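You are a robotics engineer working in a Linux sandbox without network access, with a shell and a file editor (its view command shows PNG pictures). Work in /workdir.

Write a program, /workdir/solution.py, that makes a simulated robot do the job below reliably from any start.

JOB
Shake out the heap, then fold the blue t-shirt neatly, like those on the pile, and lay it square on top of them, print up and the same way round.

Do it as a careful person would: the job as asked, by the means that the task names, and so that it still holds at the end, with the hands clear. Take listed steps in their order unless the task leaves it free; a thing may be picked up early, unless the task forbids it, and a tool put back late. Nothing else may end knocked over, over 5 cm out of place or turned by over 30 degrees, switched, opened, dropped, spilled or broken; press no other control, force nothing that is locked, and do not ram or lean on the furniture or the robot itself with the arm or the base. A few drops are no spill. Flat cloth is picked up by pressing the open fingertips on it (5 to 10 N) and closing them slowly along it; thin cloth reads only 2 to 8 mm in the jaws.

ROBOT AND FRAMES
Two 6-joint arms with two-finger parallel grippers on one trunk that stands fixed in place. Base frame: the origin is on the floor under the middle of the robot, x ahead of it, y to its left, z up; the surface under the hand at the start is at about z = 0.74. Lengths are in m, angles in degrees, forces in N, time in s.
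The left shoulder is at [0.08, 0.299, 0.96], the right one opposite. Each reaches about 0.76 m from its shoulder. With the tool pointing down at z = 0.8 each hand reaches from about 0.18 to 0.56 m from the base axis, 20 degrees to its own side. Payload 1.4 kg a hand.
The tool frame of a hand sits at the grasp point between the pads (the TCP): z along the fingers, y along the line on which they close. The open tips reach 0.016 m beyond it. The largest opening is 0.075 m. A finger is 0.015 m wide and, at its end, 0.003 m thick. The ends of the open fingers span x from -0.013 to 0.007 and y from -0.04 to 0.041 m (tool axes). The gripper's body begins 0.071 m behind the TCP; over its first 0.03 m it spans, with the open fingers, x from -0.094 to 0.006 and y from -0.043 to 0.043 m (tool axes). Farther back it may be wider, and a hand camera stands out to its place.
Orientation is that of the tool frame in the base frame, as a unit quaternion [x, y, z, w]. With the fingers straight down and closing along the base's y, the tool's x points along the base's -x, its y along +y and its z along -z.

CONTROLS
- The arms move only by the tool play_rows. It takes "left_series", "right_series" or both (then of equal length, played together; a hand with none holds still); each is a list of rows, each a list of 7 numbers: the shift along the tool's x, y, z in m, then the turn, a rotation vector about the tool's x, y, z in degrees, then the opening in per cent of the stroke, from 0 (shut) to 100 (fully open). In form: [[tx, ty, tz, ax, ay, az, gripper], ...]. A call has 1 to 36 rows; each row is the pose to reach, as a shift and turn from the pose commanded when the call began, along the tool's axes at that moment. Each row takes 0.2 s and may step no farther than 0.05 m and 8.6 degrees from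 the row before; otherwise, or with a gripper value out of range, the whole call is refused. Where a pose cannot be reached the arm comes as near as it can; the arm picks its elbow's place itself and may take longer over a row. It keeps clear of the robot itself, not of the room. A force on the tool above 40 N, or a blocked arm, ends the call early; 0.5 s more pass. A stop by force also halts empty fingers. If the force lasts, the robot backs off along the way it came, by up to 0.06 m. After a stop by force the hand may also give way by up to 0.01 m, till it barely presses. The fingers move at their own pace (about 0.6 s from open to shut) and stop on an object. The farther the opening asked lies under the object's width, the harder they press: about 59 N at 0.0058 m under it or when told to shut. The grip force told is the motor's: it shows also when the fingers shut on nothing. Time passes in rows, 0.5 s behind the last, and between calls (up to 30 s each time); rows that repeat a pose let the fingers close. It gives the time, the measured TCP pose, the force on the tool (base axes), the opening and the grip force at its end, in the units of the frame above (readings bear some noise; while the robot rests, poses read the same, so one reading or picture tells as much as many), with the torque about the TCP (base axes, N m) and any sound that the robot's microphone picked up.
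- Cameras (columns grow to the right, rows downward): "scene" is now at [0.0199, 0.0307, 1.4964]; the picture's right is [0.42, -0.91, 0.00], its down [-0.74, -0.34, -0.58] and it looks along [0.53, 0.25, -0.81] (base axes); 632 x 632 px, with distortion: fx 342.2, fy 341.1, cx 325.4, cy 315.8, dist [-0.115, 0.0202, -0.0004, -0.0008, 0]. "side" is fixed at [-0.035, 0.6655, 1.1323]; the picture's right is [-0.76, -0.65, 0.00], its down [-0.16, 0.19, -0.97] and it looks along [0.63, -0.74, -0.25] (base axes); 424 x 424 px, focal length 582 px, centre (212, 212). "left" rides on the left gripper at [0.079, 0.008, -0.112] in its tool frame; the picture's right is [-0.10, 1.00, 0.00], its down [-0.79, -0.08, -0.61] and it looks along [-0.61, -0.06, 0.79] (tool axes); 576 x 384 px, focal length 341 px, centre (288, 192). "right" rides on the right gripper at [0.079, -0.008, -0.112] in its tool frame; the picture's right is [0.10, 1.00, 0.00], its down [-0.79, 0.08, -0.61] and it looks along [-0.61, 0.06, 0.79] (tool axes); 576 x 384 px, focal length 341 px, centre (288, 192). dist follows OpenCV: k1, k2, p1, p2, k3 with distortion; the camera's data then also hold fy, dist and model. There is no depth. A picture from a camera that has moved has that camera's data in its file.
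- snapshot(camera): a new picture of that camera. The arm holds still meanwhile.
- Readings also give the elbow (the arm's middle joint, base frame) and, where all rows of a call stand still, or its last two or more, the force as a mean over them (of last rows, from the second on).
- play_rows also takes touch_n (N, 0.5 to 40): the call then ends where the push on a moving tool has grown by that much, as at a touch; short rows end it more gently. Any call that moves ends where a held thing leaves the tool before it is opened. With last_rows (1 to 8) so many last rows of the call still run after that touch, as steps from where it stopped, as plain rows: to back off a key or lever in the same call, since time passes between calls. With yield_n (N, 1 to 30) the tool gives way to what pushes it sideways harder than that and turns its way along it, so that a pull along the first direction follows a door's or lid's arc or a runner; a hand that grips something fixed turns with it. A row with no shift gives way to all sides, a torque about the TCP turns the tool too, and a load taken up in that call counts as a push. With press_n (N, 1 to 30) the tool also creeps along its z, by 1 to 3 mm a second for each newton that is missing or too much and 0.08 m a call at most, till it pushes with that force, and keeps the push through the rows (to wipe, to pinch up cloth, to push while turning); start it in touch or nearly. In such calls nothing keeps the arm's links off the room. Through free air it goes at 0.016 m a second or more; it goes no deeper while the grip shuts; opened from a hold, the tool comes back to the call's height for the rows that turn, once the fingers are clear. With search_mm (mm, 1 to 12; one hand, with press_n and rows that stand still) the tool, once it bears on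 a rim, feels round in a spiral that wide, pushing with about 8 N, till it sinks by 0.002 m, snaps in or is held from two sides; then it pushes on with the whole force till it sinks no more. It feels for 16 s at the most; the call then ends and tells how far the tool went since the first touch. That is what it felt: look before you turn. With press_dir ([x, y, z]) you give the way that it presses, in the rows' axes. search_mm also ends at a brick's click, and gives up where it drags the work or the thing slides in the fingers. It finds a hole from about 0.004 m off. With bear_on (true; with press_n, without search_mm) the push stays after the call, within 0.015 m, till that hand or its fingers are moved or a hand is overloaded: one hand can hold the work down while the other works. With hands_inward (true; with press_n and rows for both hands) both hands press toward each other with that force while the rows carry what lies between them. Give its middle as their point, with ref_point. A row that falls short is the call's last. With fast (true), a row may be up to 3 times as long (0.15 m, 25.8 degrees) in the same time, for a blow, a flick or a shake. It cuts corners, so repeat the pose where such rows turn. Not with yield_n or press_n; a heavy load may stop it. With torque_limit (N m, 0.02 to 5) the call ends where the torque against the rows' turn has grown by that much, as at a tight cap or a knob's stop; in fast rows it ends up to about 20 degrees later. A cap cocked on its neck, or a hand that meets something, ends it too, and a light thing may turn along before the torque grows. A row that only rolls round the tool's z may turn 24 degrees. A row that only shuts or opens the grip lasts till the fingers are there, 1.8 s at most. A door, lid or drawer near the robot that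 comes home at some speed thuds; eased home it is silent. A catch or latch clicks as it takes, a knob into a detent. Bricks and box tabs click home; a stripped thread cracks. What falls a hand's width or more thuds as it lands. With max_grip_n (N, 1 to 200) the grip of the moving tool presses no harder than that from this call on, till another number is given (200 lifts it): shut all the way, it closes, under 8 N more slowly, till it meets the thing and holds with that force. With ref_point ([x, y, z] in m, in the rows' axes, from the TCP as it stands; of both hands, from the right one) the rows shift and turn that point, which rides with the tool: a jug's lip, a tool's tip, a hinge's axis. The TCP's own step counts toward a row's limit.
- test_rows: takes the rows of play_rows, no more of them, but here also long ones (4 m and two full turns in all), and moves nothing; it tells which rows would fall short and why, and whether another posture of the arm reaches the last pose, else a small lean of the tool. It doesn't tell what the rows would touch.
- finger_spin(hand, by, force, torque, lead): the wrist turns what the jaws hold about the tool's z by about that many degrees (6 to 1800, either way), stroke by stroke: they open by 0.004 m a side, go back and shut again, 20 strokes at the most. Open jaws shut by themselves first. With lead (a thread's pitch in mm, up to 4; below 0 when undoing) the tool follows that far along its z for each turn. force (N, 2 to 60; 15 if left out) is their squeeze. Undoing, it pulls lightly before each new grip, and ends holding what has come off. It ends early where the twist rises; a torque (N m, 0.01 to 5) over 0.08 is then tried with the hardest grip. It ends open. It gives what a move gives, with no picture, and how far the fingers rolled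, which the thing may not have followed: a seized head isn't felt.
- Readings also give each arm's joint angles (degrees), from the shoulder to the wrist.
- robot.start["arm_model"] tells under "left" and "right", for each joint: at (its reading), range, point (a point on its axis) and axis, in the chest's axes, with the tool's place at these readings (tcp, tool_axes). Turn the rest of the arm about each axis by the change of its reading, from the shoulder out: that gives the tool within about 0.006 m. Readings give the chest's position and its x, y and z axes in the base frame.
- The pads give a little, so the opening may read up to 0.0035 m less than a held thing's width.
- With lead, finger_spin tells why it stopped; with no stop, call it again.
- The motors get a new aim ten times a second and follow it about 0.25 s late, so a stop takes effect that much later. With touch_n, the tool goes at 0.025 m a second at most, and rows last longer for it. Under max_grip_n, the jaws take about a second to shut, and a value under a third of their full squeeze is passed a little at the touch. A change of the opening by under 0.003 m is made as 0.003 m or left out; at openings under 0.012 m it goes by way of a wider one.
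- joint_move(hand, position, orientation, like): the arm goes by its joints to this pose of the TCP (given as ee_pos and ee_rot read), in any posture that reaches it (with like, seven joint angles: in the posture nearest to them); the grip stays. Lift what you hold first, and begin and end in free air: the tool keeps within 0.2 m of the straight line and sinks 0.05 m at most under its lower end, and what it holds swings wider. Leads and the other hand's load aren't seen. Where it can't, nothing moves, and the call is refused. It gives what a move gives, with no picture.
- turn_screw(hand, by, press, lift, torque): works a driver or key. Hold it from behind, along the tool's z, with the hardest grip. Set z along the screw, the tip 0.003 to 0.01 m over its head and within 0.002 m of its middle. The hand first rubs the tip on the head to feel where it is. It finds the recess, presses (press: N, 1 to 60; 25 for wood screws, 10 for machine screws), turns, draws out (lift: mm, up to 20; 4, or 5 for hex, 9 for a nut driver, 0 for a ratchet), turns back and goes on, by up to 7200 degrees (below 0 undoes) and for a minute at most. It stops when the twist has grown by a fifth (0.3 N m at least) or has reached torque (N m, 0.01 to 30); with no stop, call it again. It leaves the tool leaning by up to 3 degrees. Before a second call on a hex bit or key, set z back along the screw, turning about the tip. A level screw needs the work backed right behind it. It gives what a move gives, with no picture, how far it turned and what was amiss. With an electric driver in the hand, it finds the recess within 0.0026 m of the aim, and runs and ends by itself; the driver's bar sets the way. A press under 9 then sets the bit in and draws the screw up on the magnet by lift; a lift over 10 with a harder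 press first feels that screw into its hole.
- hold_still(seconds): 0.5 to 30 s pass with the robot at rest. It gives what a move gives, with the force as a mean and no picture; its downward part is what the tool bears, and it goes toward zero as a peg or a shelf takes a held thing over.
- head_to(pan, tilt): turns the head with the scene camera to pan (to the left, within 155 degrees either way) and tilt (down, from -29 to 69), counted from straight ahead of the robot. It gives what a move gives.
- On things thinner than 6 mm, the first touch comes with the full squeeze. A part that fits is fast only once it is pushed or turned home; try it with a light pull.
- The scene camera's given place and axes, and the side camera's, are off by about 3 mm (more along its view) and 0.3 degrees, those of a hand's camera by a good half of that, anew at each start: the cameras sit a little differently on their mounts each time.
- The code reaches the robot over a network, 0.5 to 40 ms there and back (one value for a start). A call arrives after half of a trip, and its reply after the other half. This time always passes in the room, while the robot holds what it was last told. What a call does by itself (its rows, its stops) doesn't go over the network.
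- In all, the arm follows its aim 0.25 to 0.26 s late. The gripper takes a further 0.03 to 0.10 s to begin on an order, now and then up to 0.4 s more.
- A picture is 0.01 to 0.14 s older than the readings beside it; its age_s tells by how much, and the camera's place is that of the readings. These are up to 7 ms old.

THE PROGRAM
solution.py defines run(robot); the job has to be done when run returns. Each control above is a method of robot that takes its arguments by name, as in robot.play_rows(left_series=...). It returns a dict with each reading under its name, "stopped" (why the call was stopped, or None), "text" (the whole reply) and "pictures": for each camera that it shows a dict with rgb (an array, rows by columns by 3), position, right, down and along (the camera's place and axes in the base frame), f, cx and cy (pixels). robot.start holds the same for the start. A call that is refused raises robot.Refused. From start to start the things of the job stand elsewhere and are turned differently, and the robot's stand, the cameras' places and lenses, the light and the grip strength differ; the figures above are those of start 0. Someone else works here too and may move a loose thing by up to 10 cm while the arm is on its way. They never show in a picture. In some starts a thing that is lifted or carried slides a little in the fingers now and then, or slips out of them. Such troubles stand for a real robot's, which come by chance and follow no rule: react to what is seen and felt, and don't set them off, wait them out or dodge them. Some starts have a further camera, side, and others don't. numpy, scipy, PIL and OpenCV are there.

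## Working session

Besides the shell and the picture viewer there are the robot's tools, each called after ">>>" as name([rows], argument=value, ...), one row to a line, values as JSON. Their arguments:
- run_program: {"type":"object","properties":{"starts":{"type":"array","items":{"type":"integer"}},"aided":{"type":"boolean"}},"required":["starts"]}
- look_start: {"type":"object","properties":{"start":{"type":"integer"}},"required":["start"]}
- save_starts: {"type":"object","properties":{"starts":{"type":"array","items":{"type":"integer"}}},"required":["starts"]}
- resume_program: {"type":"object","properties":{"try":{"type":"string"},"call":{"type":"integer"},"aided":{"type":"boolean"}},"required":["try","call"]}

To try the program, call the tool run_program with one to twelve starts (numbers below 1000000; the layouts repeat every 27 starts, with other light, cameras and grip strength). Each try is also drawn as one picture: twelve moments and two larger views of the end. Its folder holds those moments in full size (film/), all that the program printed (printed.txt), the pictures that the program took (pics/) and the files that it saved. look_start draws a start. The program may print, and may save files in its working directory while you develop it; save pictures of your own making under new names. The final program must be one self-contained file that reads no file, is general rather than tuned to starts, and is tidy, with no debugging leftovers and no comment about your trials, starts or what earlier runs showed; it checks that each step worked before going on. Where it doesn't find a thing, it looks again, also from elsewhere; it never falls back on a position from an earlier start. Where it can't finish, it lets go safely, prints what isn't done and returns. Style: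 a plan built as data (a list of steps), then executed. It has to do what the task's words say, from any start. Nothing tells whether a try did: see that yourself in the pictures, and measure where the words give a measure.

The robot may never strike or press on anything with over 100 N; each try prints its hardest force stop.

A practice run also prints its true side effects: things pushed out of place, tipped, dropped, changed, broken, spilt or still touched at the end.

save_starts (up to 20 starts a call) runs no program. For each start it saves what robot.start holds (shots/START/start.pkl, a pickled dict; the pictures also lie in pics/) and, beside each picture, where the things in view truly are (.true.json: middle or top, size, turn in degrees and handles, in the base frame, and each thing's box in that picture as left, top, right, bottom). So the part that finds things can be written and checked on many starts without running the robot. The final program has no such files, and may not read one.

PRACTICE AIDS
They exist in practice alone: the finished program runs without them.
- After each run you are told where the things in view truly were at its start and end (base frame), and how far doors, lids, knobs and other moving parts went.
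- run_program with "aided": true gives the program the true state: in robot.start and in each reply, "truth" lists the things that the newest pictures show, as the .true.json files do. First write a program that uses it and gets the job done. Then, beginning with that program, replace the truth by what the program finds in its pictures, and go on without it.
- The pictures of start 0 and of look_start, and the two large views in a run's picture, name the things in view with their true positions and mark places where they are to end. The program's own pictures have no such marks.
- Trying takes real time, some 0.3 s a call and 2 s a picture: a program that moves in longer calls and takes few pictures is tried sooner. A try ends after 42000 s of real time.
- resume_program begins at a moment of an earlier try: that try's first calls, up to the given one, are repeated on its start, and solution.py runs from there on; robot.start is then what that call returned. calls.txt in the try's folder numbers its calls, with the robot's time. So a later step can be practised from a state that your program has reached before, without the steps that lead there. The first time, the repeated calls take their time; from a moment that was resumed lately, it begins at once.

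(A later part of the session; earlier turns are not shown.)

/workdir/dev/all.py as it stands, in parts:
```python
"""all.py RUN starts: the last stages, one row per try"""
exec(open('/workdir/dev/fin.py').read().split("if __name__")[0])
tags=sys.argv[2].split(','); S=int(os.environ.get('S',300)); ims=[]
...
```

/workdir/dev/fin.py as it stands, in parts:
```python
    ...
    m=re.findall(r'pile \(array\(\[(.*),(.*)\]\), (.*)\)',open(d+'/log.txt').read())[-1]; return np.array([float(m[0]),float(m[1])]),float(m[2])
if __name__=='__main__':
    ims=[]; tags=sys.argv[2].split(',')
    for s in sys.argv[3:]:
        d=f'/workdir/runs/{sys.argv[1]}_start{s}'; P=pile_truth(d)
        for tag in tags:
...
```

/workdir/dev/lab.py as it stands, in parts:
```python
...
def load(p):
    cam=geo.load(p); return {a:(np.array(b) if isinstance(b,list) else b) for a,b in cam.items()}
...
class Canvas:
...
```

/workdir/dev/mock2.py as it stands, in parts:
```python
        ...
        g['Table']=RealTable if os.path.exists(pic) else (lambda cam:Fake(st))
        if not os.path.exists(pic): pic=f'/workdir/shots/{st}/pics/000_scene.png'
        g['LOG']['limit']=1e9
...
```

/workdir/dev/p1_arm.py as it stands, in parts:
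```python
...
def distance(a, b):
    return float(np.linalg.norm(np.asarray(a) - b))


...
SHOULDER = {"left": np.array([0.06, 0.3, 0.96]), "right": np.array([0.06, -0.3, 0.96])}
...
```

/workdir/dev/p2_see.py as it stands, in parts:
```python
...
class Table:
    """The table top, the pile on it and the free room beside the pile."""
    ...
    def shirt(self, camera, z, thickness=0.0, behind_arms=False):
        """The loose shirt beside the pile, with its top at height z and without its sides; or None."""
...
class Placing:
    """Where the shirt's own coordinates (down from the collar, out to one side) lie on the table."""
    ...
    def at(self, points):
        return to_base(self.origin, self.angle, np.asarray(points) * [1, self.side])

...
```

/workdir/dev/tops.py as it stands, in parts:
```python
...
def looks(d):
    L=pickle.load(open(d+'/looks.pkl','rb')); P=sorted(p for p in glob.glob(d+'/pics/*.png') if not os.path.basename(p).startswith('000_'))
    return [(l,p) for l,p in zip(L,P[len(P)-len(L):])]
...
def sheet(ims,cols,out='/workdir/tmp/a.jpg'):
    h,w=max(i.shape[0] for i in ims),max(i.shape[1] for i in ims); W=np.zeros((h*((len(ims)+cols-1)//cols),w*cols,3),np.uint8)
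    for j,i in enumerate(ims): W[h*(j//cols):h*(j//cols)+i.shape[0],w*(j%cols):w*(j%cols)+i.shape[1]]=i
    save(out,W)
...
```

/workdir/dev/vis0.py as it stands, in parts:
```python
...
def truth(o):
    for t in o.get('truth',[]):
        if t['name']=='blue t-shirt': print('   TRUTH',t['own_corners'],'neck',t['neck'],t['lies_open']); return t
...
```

```bash
cd /workdir && for s in 194 197 210 214; do echo == $s; grep -B14 -A5 "STOP=" runs/040_start$s/log.txt | grep -v LOOK | cut -c1-260; done; grep -i "force" runs/040_start*/printed.txt | cut -c1-250
```

```text
== 194
  packet [0.487 0.103] -17.696352130315923 [0.226 0.212] fill 0.95 out 0.003 [-0.056  0.008]
STEP lay it on the pile t 196.3
  #123 t=199.0 real=4882 rows=7
      l [0.576 0.193 0.862] y22 t0 b-62 err=[-5  2  0] F=[-9 -2  2] w=46.4
      r [ 0.505 -0.034  0.862] y-58 t0 b62 err=[-5 -1 -4] F=[-6 -2  3] w=45.2
  #124 t=200.8 real=4885 rows=6
      l [0.576 0.193 0.76 ] y22 t0 b-62 err=[-2  1  6] F=[-10  -2   5] w=46.4
      r [ 0.505 -0.034  0.76 ] y-58 t0 b56 err=[ 2 -1  4] F=[-4  1  0] w=45.2
  #125 t=201.5 real=4886 rows=1
      l [0.576 0.193 0.753] y22 t0 b-62 err=[-2  0 13] F=[-10  -1   5] w=46.0
      r [ 0.505 -0.034  0.753] y-64 t0 b56 err=[ 2 -1  7] F=[-1 -3  5] w=45.2
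  #126 t=202.2 real=4888 rows=1
      r [ 0.505 -0.034  0.746] y-64 t0 b56 err=[ 4 -1 14] F=[-5 -5 10] w=45.2
  #127 t=203.5 real=4905 rows=10 STOP=stopped in row 4 (right hand): the force on the tool passed its limit at 40 N (the readings are from after the stop); the commanded pose is now the measured one
      l [0.572 0.177 0.751] y22 t0 b-62 err=[ 6 10 17] F=[-8 -2  2] w=46.4
      r [ 0.51  -0.019  0.745] y-64 t0 b62 err=[ 9 -4 18] F=[ 4  2 -4] w=45.2
      TEXT ['stops so far: 1, the hardest at 40 N', 'stopped in row 4 (right hand): the force on the tool passed its limit at 40 N (the readings are from after the stop); the commanded pose is now the measured one']
TROUBLE stopped in row 4 (right hand): the force on the tool passed its limit at 40 N (the readings are from after the stop); the commanded pose is now the measured one
  #128 t=205.6 real=4923 rows=8
== 197
  packet [0.475 0.147] -15.921155284501477 [0.234 0.211] fill 0.95 out 0.005 [-0.051  0.008]
STEP lay it on the pile t 203.7
  #122 t=206.1 real=4592 rows=7
      l [0.559 0.241 0.862] y24 t0 b-62 err=[-4  3 -4] F=[-8 -4  1] w=43.8
      r [0.493 0.016 0.868] y-56 t0 b62 err=[-9 -1 -9] F=[-4 -3  3] w=45.0
  #123 t=207.6 real=4594 rows=5
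      l [0.559 0.241 0.76 ] y24 t0 b-62 err=[2 3 8] F=[-3 -1  3] w=43.8
      r [0.493 0.016 0.766] y-56 t0 b62 err=[-5  0 -1] F=[-3 -2  5] w=45.0
  #124 t=208.3 real=4595 rows=1
      l [0.559 0.241 0.753] y24 t0 b-62 err=[ 3  2 10] F=[-2  0  3] w=43.8
      r [0.493 0.016 0.759] y-56 t0 b62 err=[-3  1  5] F=[-5 -2  7] w=44.8
  #125 t=209.1 real=4597 rows=1
      l [0.559 0.241 0.746] y24 t0 b-62 err=[ 4  2 16] F=[-7 -1  5] w=43.8
  #126 t=210.8 real=4659 rows=10 STOP=stopped in row 7 (left hand): the force on the tool passed its limit at 40 N (the readings are from after the stop); the commanded pose is now the measured one
      l [0.548 0.203 0.748] y24 t0 b-62 err=[ 8  4 15] F=[ 2 -2  0] w=40.6
      r [0.503 0.054 0.749] y-56 t0 b62 err=[ 8 10 10] F=[ 3  3 -3] w=25.8
      TEXT ['stops so far: 1, the hardest at 40 N', 'stopped in row 7 (left hand): the force on the tool passed its limit at 40 N (the readings are from after the stop); the commanded pose is now the measured one']
TROUBLE stopped in row 7 (left hand): the force on the tool passed its limit at 40 N (the readings are from after the stop); the commanded pose is now the measured one
  #127 t=213.2 real=4734 rows=9
--
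  packet [0.477 0.149] -13.832150208985034 [0.238 0.214] fill 0.94 out 0.003 [-0.054  0.008]
STEP lay it on the pile t 214.7
  #131 t=217.1 real=4742 rows=7
      l [0.553 0.249 0.862] y26 t0 b-62 err=[-9 -2  0] F=[-6 -4  2] w=44.6
      r [0.494 0.019 0.868] y-54 t0 b62 err=[-8  1 -4] F=[-4 -4  3] w=45.0
      TEXT ['stops so far: 1, the hardest at 40 N']
  #132 t=218.6 real=4744 rows=5
      l [0.553 0.249 0.76 ] y26 t0 b-62 err=[-5 -2  3] F=[-8 -3  4] w=44.6
      r [0.494 0.019 0.766] y-54 t0 b62 err=[-7  0 -1] F=[-4 -3  3] w=45.0
      TEXT ['stops so far: 1, the hardest at 40 N']
  #133 t=219.3 real=4745 rows=1
      l [0.553 0.249 0.753] y26 t0 b-62 err=[-3 -1 10] F=[-7 -3  6] w=44.6
      r [0.494 0.019 0.759] y-54 t0 b62 err=[-4  2  5] F=[-4 -2  6] w=44.8
      TEXT ['stops so far: 1, the hardest at 40 N']
  #134 t=221.1 real=4793 rows=10 STOP=stopped in row 7 (left hand): the force on the tool passed its limit at 40 N (the readings are from after the stop); the commanded pose is now the measured one
      l [0.543 0.21  0.748] y26 t0 b-62 err=[ 7  4 15] F=[-1 -1  0] w=41.4
      r [0.504 0.058 0.749] y-54 t0 b62 err=[ 9 10 10] F=[ 2  2 -2] w=25.8
      TEXT ['stops so far: 2, the hardest at 40 N', 'stopped in row 7 (left hand): the force on the tool passed its limit at 40 N (the readings are from after the stop); the commanded pose is now the measured one']
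TROUBLE stopped in row 7 (left hand): the force on the tool passed its limit at 40 N (the readings are from after the stop); the commanded pose is now the measured one
  #135 t=223.4 real=4872 rows=9
== 210
  packet [0.496 0.105] -18.436054815395114 [0.227 0.219] fill 0.93 out 0.005 [-0.057  0.009]
STEP lay it on the pile t 310.7
  #176 t=313.6 real=8938 rows=7
      l [0.592 0.201 0.862] y22 t0 b-62 err=[-3 -2  0] F=[-10  -2   1] w=44.0
      r [ 0.514 -0.033  0.866] y-58 t0 b62 err=[-6 -1 -3] F=[-5 -2  3] w=45.0
  #177 t=315.1 real=8941 rows=5
      l [0.592 0.201 0.76 ] y22 t0 b-62 err=[-2 -2  6] F=[-10  -2   4] w=43.7
      r [ 0.514 -0.033  0.764] y-58 t0 b62 err=[-5  1  5] F=[-3 -2  6] w=45.0
  #178 t=315.9 real=8943 rows=1
      l [0.592 0.201 0.753] y22 t0 b-62 err=[-2 -1 13] F=[-11  -3   5] w=43.7
      r [ 0.514 -0.033  0.757] y-64 t0 b62 err=[-1  2  5] F=[ 0 -1  3] w=45.0
  #179 t=316.6 real=8947 rows=1
      r [ 0.514 -0.033  0.75 ] y-64 t0 b62 err=[ 3  0 13] F=[-4 -2  8] w=44.6
  #180 t=318.4 real=8976 rows=10 STOP=stopped in row 7 (left hand): the force on the tool passed its limit at 40 N (the readings are from after the stop); the commanded pose is now the measured one
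      l [0.579 0.164 0.751] y22 t0 b-62 err=[ 7  3 15] F=[-4 -2  0] w=40.3
      r [0.526 0.004 0.748] y-58 t0 b62 err=[ 7 11 10] F=[ 2  0 -2] w=26.0
      TEXT ['stops so far: 1, the hardest at 40 N', 'stopped in row 7 (left hand): the force on the tool passed its limit at 40 N (the readings are from after the stop); the commanded pose is now the measured one']
TROUBLE stopped in row 7 (left hand): the force on the tool passed its limit at 40 N (the readings are from after the stop); the commanded pose is now the measured one
  #181 t=320.8 real=9027 rows=9
== 214
      l [0.505 0.2   0.725] y50 t0 b-62 err=[1 1 9] F=[-4  1  6] w=3.2
  #116 t=205.7 real=4662 rows=10
      l [0.37  0.227 0.76 ] y90 t0 b-20 err=[ 8 -2  0] F=[ 3  1 -5] w=2.9
  #118 t=207.6 real=4735 rows=7
      l [0.293 0.247 0.812] y90 t0 b-20 err=[20  1  8] F=[-2 -2  3] w=22.7
  #119 t=209.2 real=4737 rows=5
      l [0.17  0.55  0.965] y60 t5 b0 err=[11  4 -3] F=[-1 -2 -1] w=37.4
  packet [0.455 0.124] -17.97681993656796 [0.237 0.216] fill 0.95 out 0.002 [-0.04   0.007]
STEP lay it on the pile t 209.2
  #121 t=212.0 real=4742 rows=7
      l [0.527 0.227 0.855] y22 t0 b-62 err=[-9  0  0] F=[-7 -3  2] w=43.6
      r [ 0.451 -0.014  0.862] y-58 t0 b62 err=[-10  -2  -5] F=[-5 -2  3] w=44.6
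  #122 t=213.7 real=4745 rows=5 STOP=stopped in row 5 (right hand): the force on the tool passed its limit at 40 N (the readings are from after the stop); the commanded pose is now the measured one
      l [0.527 0.227 0.763] y22 t0 b-62 err=[-9 -1 -4] F=[ 5  2 -4] w=43.6
      r [ 0.451 -0.014  0.77 ] y-58 t0 b62 err=[-8 -1 -2] F=[ 0  0 -4] w=44.6
      TEXT ['stops so far: 1, the hardest at 40 N', 'stopped in row 5 (right hand): the force on the tool passed its limit at 40 N (the readings are from after the stop); the commanded pose is now the measured one']
TROUBLE stopped in row 5 (right hand): the force on the tool passed its limit at 40 N (the readings are from after the stop); the commanded pose is now the measured one
  #123 t=215.8 real=4748 rows=8
runs/040_start194/printed.txt:Could not lay it on the pile: stopped in row 4 (right hand): the force on the tool passed its limit at 40 N (the readings are from after the stop); the commanded pose is now the measured one.
runs/040_start197/printed.txt:Could not lay it on the pile: stopped in row 7 (left hand): the force on the tool passed its limit at 40 N (the readings are from after the stop); the commanded pose is now the measured one.
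runs/040_start197/printed.txt:Could not lay it on the pile: stopped in row 7 (left hand): the force on the tool passed its limit at 40 N (the readings are from after the stop); the commanded pose is now the measured one.
runs/040_start198/printed.txt:Could not swing it out flat: stopped in row 6 (right hand): the force on the tool passed its limit at 44 N (the readings are from after the stop); the commanded pose is now the measured one.
runs/040_start210/printed.txt:Could not lay it on the pile: stopped in row 7 (left hand): the force on the tool passed its limit at 40 N (the readings are from after the stop); the commanded pose is now the measured one.
runs/040_start214/printed.txt:Could not lay it on the pile: stopped in row 5 (right hand): the force on the tool passed its limit at 40 N (the readings are from after the stop); the commanded pose is now the measured one.
```

```bash
cd /workdir && S=300 C=6 python3 dev/all.py 040 "placed held,final,inspect:hand" 197 204 214 && python3 -c "
from PIL import Image; print(Image.open('/workdir/tmp/a.jpg').size)"
```

```text
(1800, 1200)
```

View /workdir/tmp/a.jpg

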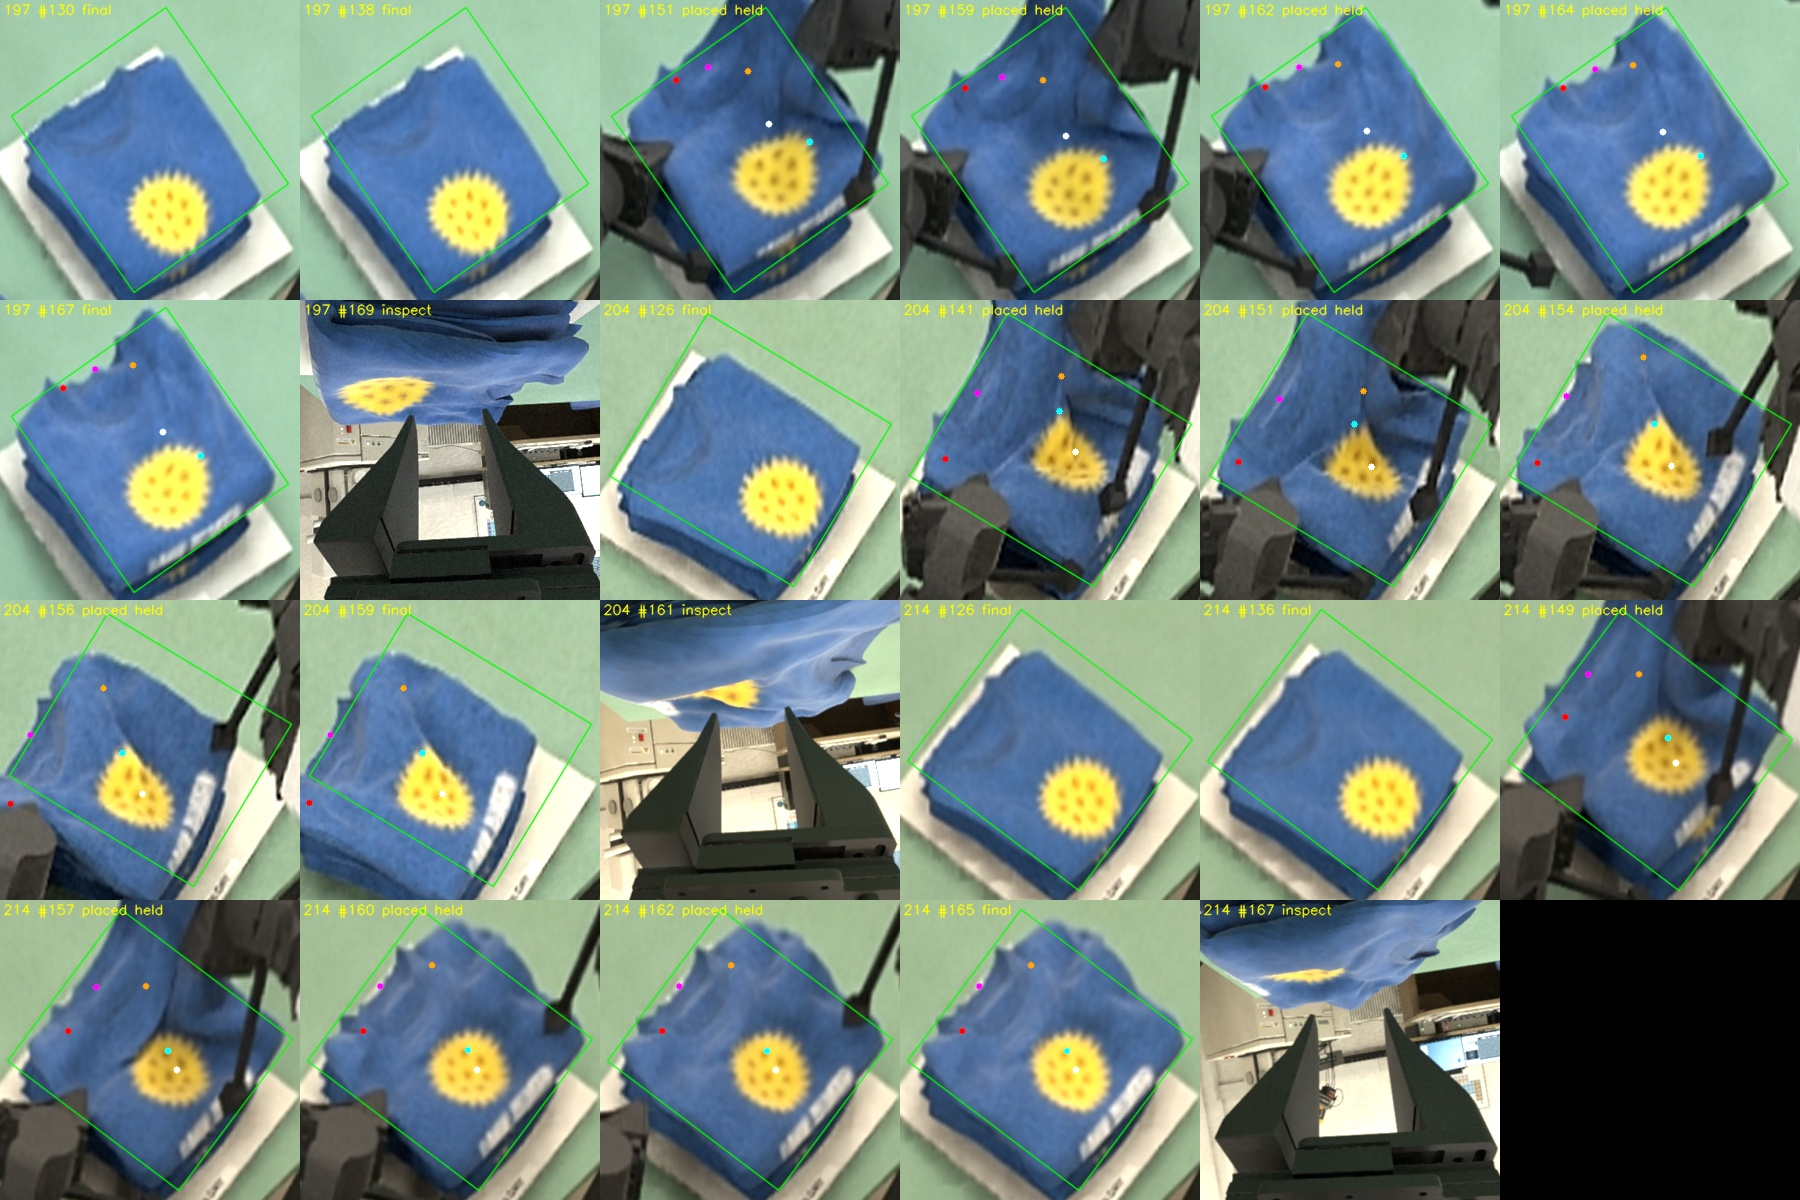

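```bash
cd /workdir && S=300 C=6 python3 dev/all.py 040 "one side,strip,packet,scooped" 197 204 214 && python3 - <<'E'
exec(open('/workdir/dev/lab.py').read())
for k in range(27):
    try: cam=load(f'/workdir/keep/survey/{k}.png')
    except Exception as e: print(k,'none'); continue
    t=Table(cam); P=Placing(*t.pile); print(k,t.pile[0],round(t.pile[1]), 'G %.3f'%distance(P.at((0.053,-0.08)),SHOULDER['right'][:2]),'corner %.3f'%distance(P.at((0.11,-0.107)),SHOULDER['right'][:2]),'left G %.3f start %.3f'%(distance(P.at((0.053,0.08)),SHOULDER['left'][:2]),distance(P.at((-0.15,0.08)),SHOULDER['left'][:2])))
E
```

```text
0 [ 0.49  -0.306] 4 G 0.495 corner 0.557 left G 0.708 start 0.604
1 [ 0.437 -0.305] -14 G 0.420 corner 0.477 left G 0.701 start 0.551
2 [ 0.431 -0.321] -23 G 0.405 corner 0.459 left G 0.726 start 0.555
3 [ 0.495 -0.275] 12 G 0.505 corner 0.567 left G 0.677 start 0.593
4 [ 0.397 -0.328] 1 G 0.405 corner 0.467 left G 0.671 start 0.580
5 [ 0.404 -0.278] 0 G 0.401 corner 0.462 left G 0.637 start 0.534
6 [ 0.446 -0.323] -18 G 0.428 corner 0.484 left G 0.728 start 0.568
7 [ 0.476 -0.278] 12 G 0.486 corner 0.549 left G 0.665 start 0.587
8 [ 0.711 -0.126] 35 G 0.754 corner 0.817 left G 0.728 start 0.658
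9 [ 0.411 -0.289] -8 G 0.399 corner 0.458 left G 0.663 start 0.533
10 [ 0.401 -0.296] -3 G 0.397 corner 0.458 left G 0.655 start 0.544
11 [ 0.44  -0.294] 10 G 0.450 corner 0.513 left G 0.658 start 0.583
12 [ 0.479 -0.277] 15 G 0.492 corner 0.555 left G 0.662 start 0.595
13 [ 0.722 -0.135] 46 G 0.771 corner 0.833 left G 0.726 start 0.700
14 [ 0.393 -0.295] 0 G 0.393 corner 0.455 left G 0.644 start 0.546
15 [ 0.737 -0.138] 58 G 0.790 corner 0.849 left G 0.728 start 0.743
16 [ 0.498 -0.264] 25 G 0.520 corner 0.583 left G 0.651 start 0.616
17 [ 0.469 -0.293] 13 G 0.482 corner 0.545 left G 0.670 start 0.601
18 [ 0.396 -0.28 ] 0 G 0.393 corner 0.454 left G 0.634 start 0.533
19 [ 0.464 -0.301] 0 G 0.464 corner 0.525 left G 0.693 start 0.580
20 [ 0.436 -0.291] -3 G 0.431 corner 0.491 left G 0.673 start 0.553
21 [ 0.439 -0.291] 19 G 0.458 corner 0.521 left G 0.640 start 0.603
22 none
23 [ 0.731 -0.095] 35 G 0.779 corner 0.842 left G 0.732 start 0.653
24 none
25 [ 0.715 -0.124] 52 G 0.769 corner 0.831 left G 0.708 start 0.702
26 none
```

View /workdir/tmp/a.jpg

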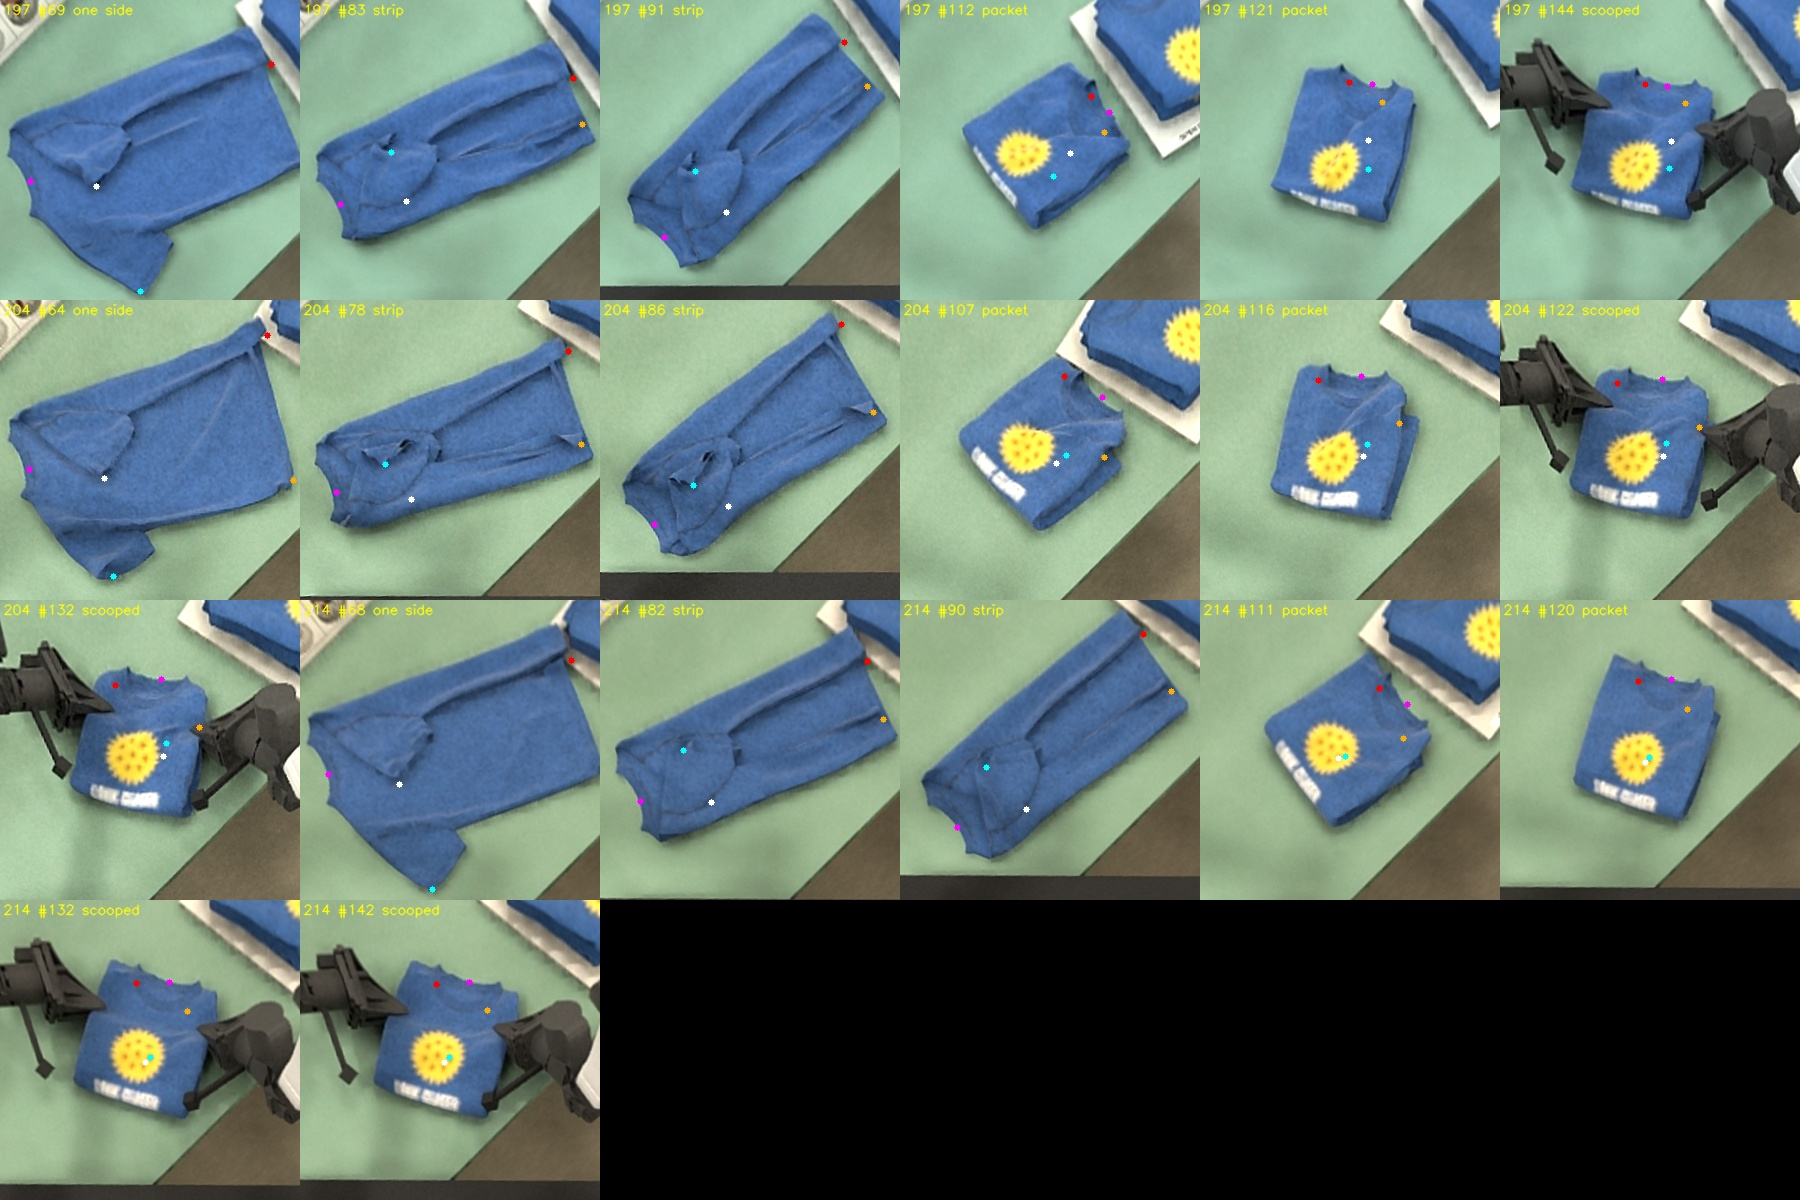

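```bash
cd /workdir && cat > dev/half.py <<'E'
"""half.py RUN starts: the half fold, one row per try, in the strip's frame"""
exec(open('/workdir/dev/fin.py').read().split("if __name__")[0])
S=int(os.environ.get('S',360)); ims=[]
for run in sys.argv[2:]:
    d='/workdir/runs/'+(run if '_' in run else sys.argv[1]+'_start'+run); L=[(l,p) for l,p in looks(d) if p.endswith('scene.png')]
    for k,(l,p) in enumerate(L):
        if l['tag']=='packet' and L[k-1][0]['tag']=='draped' and L[k-2][0]['tag']=='draped':
            cam=load(p); tb=Table(load(L[0][1])); c=tb.shirt(cam,0.75).points.mean(axis=0)
            for j in (k-4,k-3,k-2,k-1,k):
                l2,p2=L[j]; half=0.3 if j<k-2 else 0.19; c2=c+([-0.07,0.1] if j<k-2 else 0)
                cv=Canvas(load(p2),(c2[0]-half,c2[0]+half),(c2[1]-half,c2[1]+half),2*half/S,0.75); cv.truth(l2)
                im=np.clip(cv2.resize(cv.im,(S,S))*1.4,0,255).astype(np.uint8); cv2.putText(im,f"{run} #{l2['n']} {l2['tag']}",(3,14),0,0.45,(255,255,0),1,cv2.LINE_AA); ims.append(im)
sheet(ims,5)
E
python3 dev/half.py 040 197 204 214 199 210; for s in 197 204 214 199 210; do echo == $s; sed -n '/STEP fold it in half/,/LOOK packet/p' runs/040_start$s/log.txt | grep -E "hem|located|shoulders" | cut -c1-230;  sed -n '/STEP fold it in half/,/LOOK draped/p' runs/040_start$s/log.txt | tail -7 | cut -c1-200; done
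```

```text
== 197
  shoulders {'left': array([0.344, 0.377]), 'right': array([0.227, 0.28 ])}
  located [ 6.  8. -5.] [0.4 3.3 0.1] cost 27 [302]
  located [ 5.  2. -5.] [-1.2  0.   0.6] cost 16 [325]
  located [-1.  8.  3.] [ 0.7  0.2 -0.4] cost 13 [192]
  located [ -1.  10. -10.] [-1.1  1.8  1.8] cost 19 [155]
  hem [0.588 0.028] -44.5 [array([-0.467,  0.074]), array([-0.476, -0.065])] [array([0.025, 0.072]), array([ 0.017, -0.08 ])]
  #103 t=179.1 real=4048 rows=23 gap=0.039
      l [0.619 0.091 0.767] y18 t31 b0 err=[-10   0   1] F=[-7  2  1] w=1.9
      r [ 0.509 -0.016  0.767] y46 t21 b30 err=[ 4 -1  4] F=[-13  -3   1] w=1.9
  #104 t=179.8 real=4084 rows=1 gap=0.041
      l [0.629 0.091 0.767] y18 t34 b0 err=[-7 -3  4] F=[ 2 -2  1] w=1.9
      r [ 0.505 -0.015  0.767] y46 t21 b30 err=[ 4 -1 -3] F=[8 3 0] w=1.9
  #105 LOOK draped {'centre': [0.513, 0.102, 0.754], 'top_z': 0.782, 'own_corners': [[0.612, 0.029, 0.754], [0.542, 0.004, 0.754], [0.463, 0.099, 0.763], [0.498, 0.061, 0.76]], 'lies_open': 0.26, 'nec
== 204
  shoulders {'left': array([0.346, 0.371]), 'right': array([0.229, 0.279])}
  located [ 8.  9. -1.] [ 3.2  0.1 -2.8] cost 15 [270]
  located [ 8.  1. -6.] [ 0.   3.6 -0.4] cost 13 [300]
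  located [ 3. 14.  2.] [ 3.5  0.8 -2.8] cost 17 [179]
  located [ 1.  3. -5.] [-0.9  0.2 -0.1] cost 0 [0]
  hem [0.557 0.01 ] -48.325 [array([-0.46 ,  0.079]), array([-0.459, -0.058])] [array([0.022, 0.074]), array([ 0.026, -0.074])]
  #98 t=173.8 real=3806 rows=22 gap=0.038
      l [0.596 0.071 0.763] y12 t25 b0 err=[-14   1   0] F=[-12   6   0] w=2.5
      r [ 0.47  -0.016  0.768] y46 t21 b30 err=[-2 -1  4] F=[-10  -3   2] w=2.7
  #99 t=174.6 real=3852 rows=1 gap=0.039
      l [0.61  0.07  0.763] y6 t28 b0 err=[-7 -3  6] F=[ 5 -3  2] w=2.5
      r [ 0.473 -0.014  0.768] y46 t21 b30 err=[4 1 8] F=[-11  -4   2] w=2.7
  #100 LOOK draped {'centre': [0.508, 0.079, 0.755], 'top_z': 0.795, 'own_corners': [[0.641, 0.029, 0.742], [0.481, -0.021, 0.751], [0.496, 0.048, 0.748], [0.487, 0.069, 0.763]], 'lies_open': 0.26, 'n
== 214
  shoulders {'left': array([0.36 , 0.381]), 'right': array([0.239, 0.279])}
  located [11. -4.  1.] [ 0.2 -1.3 -6.5] cost 12 [240]
  located [18.  5. -5.] [-3.1 -0.   0.4] cost 17 [269]
  located [11. 10.  8.] [ 0.7 -1.6 -5.5] cost 20 [194]
  located [15. 10. -7.] [-3.2 -0.9  1. ] cost 22 [212]
  hem [0.562 0.01 ] -51.325 [array([-0.464,  0.068]), array([-0.449, -0.071])] [array([0.022, 0.075]), array([ 0.027, -0.083])]
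  #102 t=179.1 real=4066 rows=22 gap=0.036
      l [0.599 0.08  0.761] y14 t25 b0 err=[-7 -3  2] F=[-13   6   0] w=2.2
      r [ 0.453 -0.023  0.767] y48 t15 b30 err=[-1 -1  5] F=[-11  -4   1] w=1.8
  #103 t=179.9 real=4106 rows=1 gap=0.037
      l [0.606 0.083 0.761] y14 t28 b0 err=[-9 -5 -3] F=[ 8 -4  1] w=2.2
      r [ 0.455 -0.022  0.767] y48 t15 b30 err=[4 1 8] F=[-12  -4   2] w=1.8
  #104 LOOK draped {'centre': [0.493, 0.082, 0.754], 'top_z': 0.784, 'own_corners': [[0.605, 0.029, 0.757], [0.513, -0.014, 0.755], [0.485, 0.089, 0.752], [0.481, 0.101, 0.749]], 'lies_open': 0.26, 'n
== 199
  shoulders {'left': array([0.468, 0.322]), 'right': array([0.31 , 0.286])}
  located [17.  2. -1.] [-2.6 -0.6  7.2] cost 60 [322]
  located [ 9. -3. -5.] [-1.8  2.  -0.2] cost 11 [364]
  located [ 6.  6. -0.] [-0.1 -2.   5.1] cost 12 [193]
  located [  6.   1. -12.] [-1.4  1.2  0.5] cost 13 [206]
  hem [ 0.545 -0.075] -67.325 [array([-0.445,  0.081]), array([-0.457, -0.083])] [array([0.027, 0.08 ]), array([ 0.014, -0.081])]
  #160 t=293.5 real=8111 rows=17 gap=0.035
      l [ 0.594 -0.021  0.763] y-8 t34 b0 err=[-13   9  -3] F=[-13   8   1] w=3.3
      r [ 0.446 -0.088  0.767] y28 t15 b30 err=[5 0 9] F=[2 0 2] w=2.2
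  #161 t=294.2 real=8141 rows=1 gap=0.041
      l [ 0.607 -0.03   0.763] y-14 t37 b0 err=[-8  6  7] F=[-12   8   2] w=3.3
      r [ 0.441 -0.088  0.767] y28 t15 b30 err=[10  1  5] F=[4 2 1] w=2.2
  #162 LOOK draped {'centre': [0.511, 0.018, 0.755], 'top_z': 0.797, 'own_corners': [[0.592, -0.084, 0.748], [0.499, -0.087, 0.752], [0.429, 0.054, 0.752], [0.493, -0.023, 0.754]], 'lies_open': 0.28, 
== 210
  shoulders {'left': array([0.419, 0.327]), 'right': array([0.284, 0.264])}
  located [ 6.  7. -7.] [ 2.2  2.5 -0.9] cost 33 [294]
  located [ 7.  4. -5.] [ 0.2  1.4 -0.8] cost 27 [369]
  located [ 3.  6. -0.] [ 1.8  0.3 -1.2] cost 13 [196]
  located [  5.   9. -12.] [-1.4  2.3  0.3] cost 21 [213]
  hem [ 0.576 -0.054] -56.375 [array([-0.455,  0.078]), array([-0.458, -0.074])] [array([0.022, 0.075]), array([ 0.016, -0.074])]
  #157 t=279.7 real=8206 rows=17 gap=0.034
      l [ 0.624 -0.     0.769] y2 t40 b0 err=[-15   7  -3] F=[-13   8   1] w=2.5
      r [ 0.488 -0.084  0.767] y32 t15 b30 err=[ 1  3 15] F=[1 0 2] w=1.9
  #158 t=280.7 real=8249 rows=1 gap=0.041
      l [ 0.639 -0.007  0.769] y-4 t43 b0 err=[-2  0 14] F=[ 0 -1  2] w=2.5
      r [ 0.487 -0.087  0.767] y32 t15 b30 err=[ 7  6 11] F=[1 1 2] w=1.9
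  #159 LOOK draped {'centre': [0.542, 0.034, 0.756], 'top_z': 0.799, 'own_corners': [[0.606, -0.074, 0.748], [0.537, -0.08, 0.76], [0.497, 0.075, 0.759], [0.521, 0.001, 0.76]], 'lies_open': 0.27, 'nec
```

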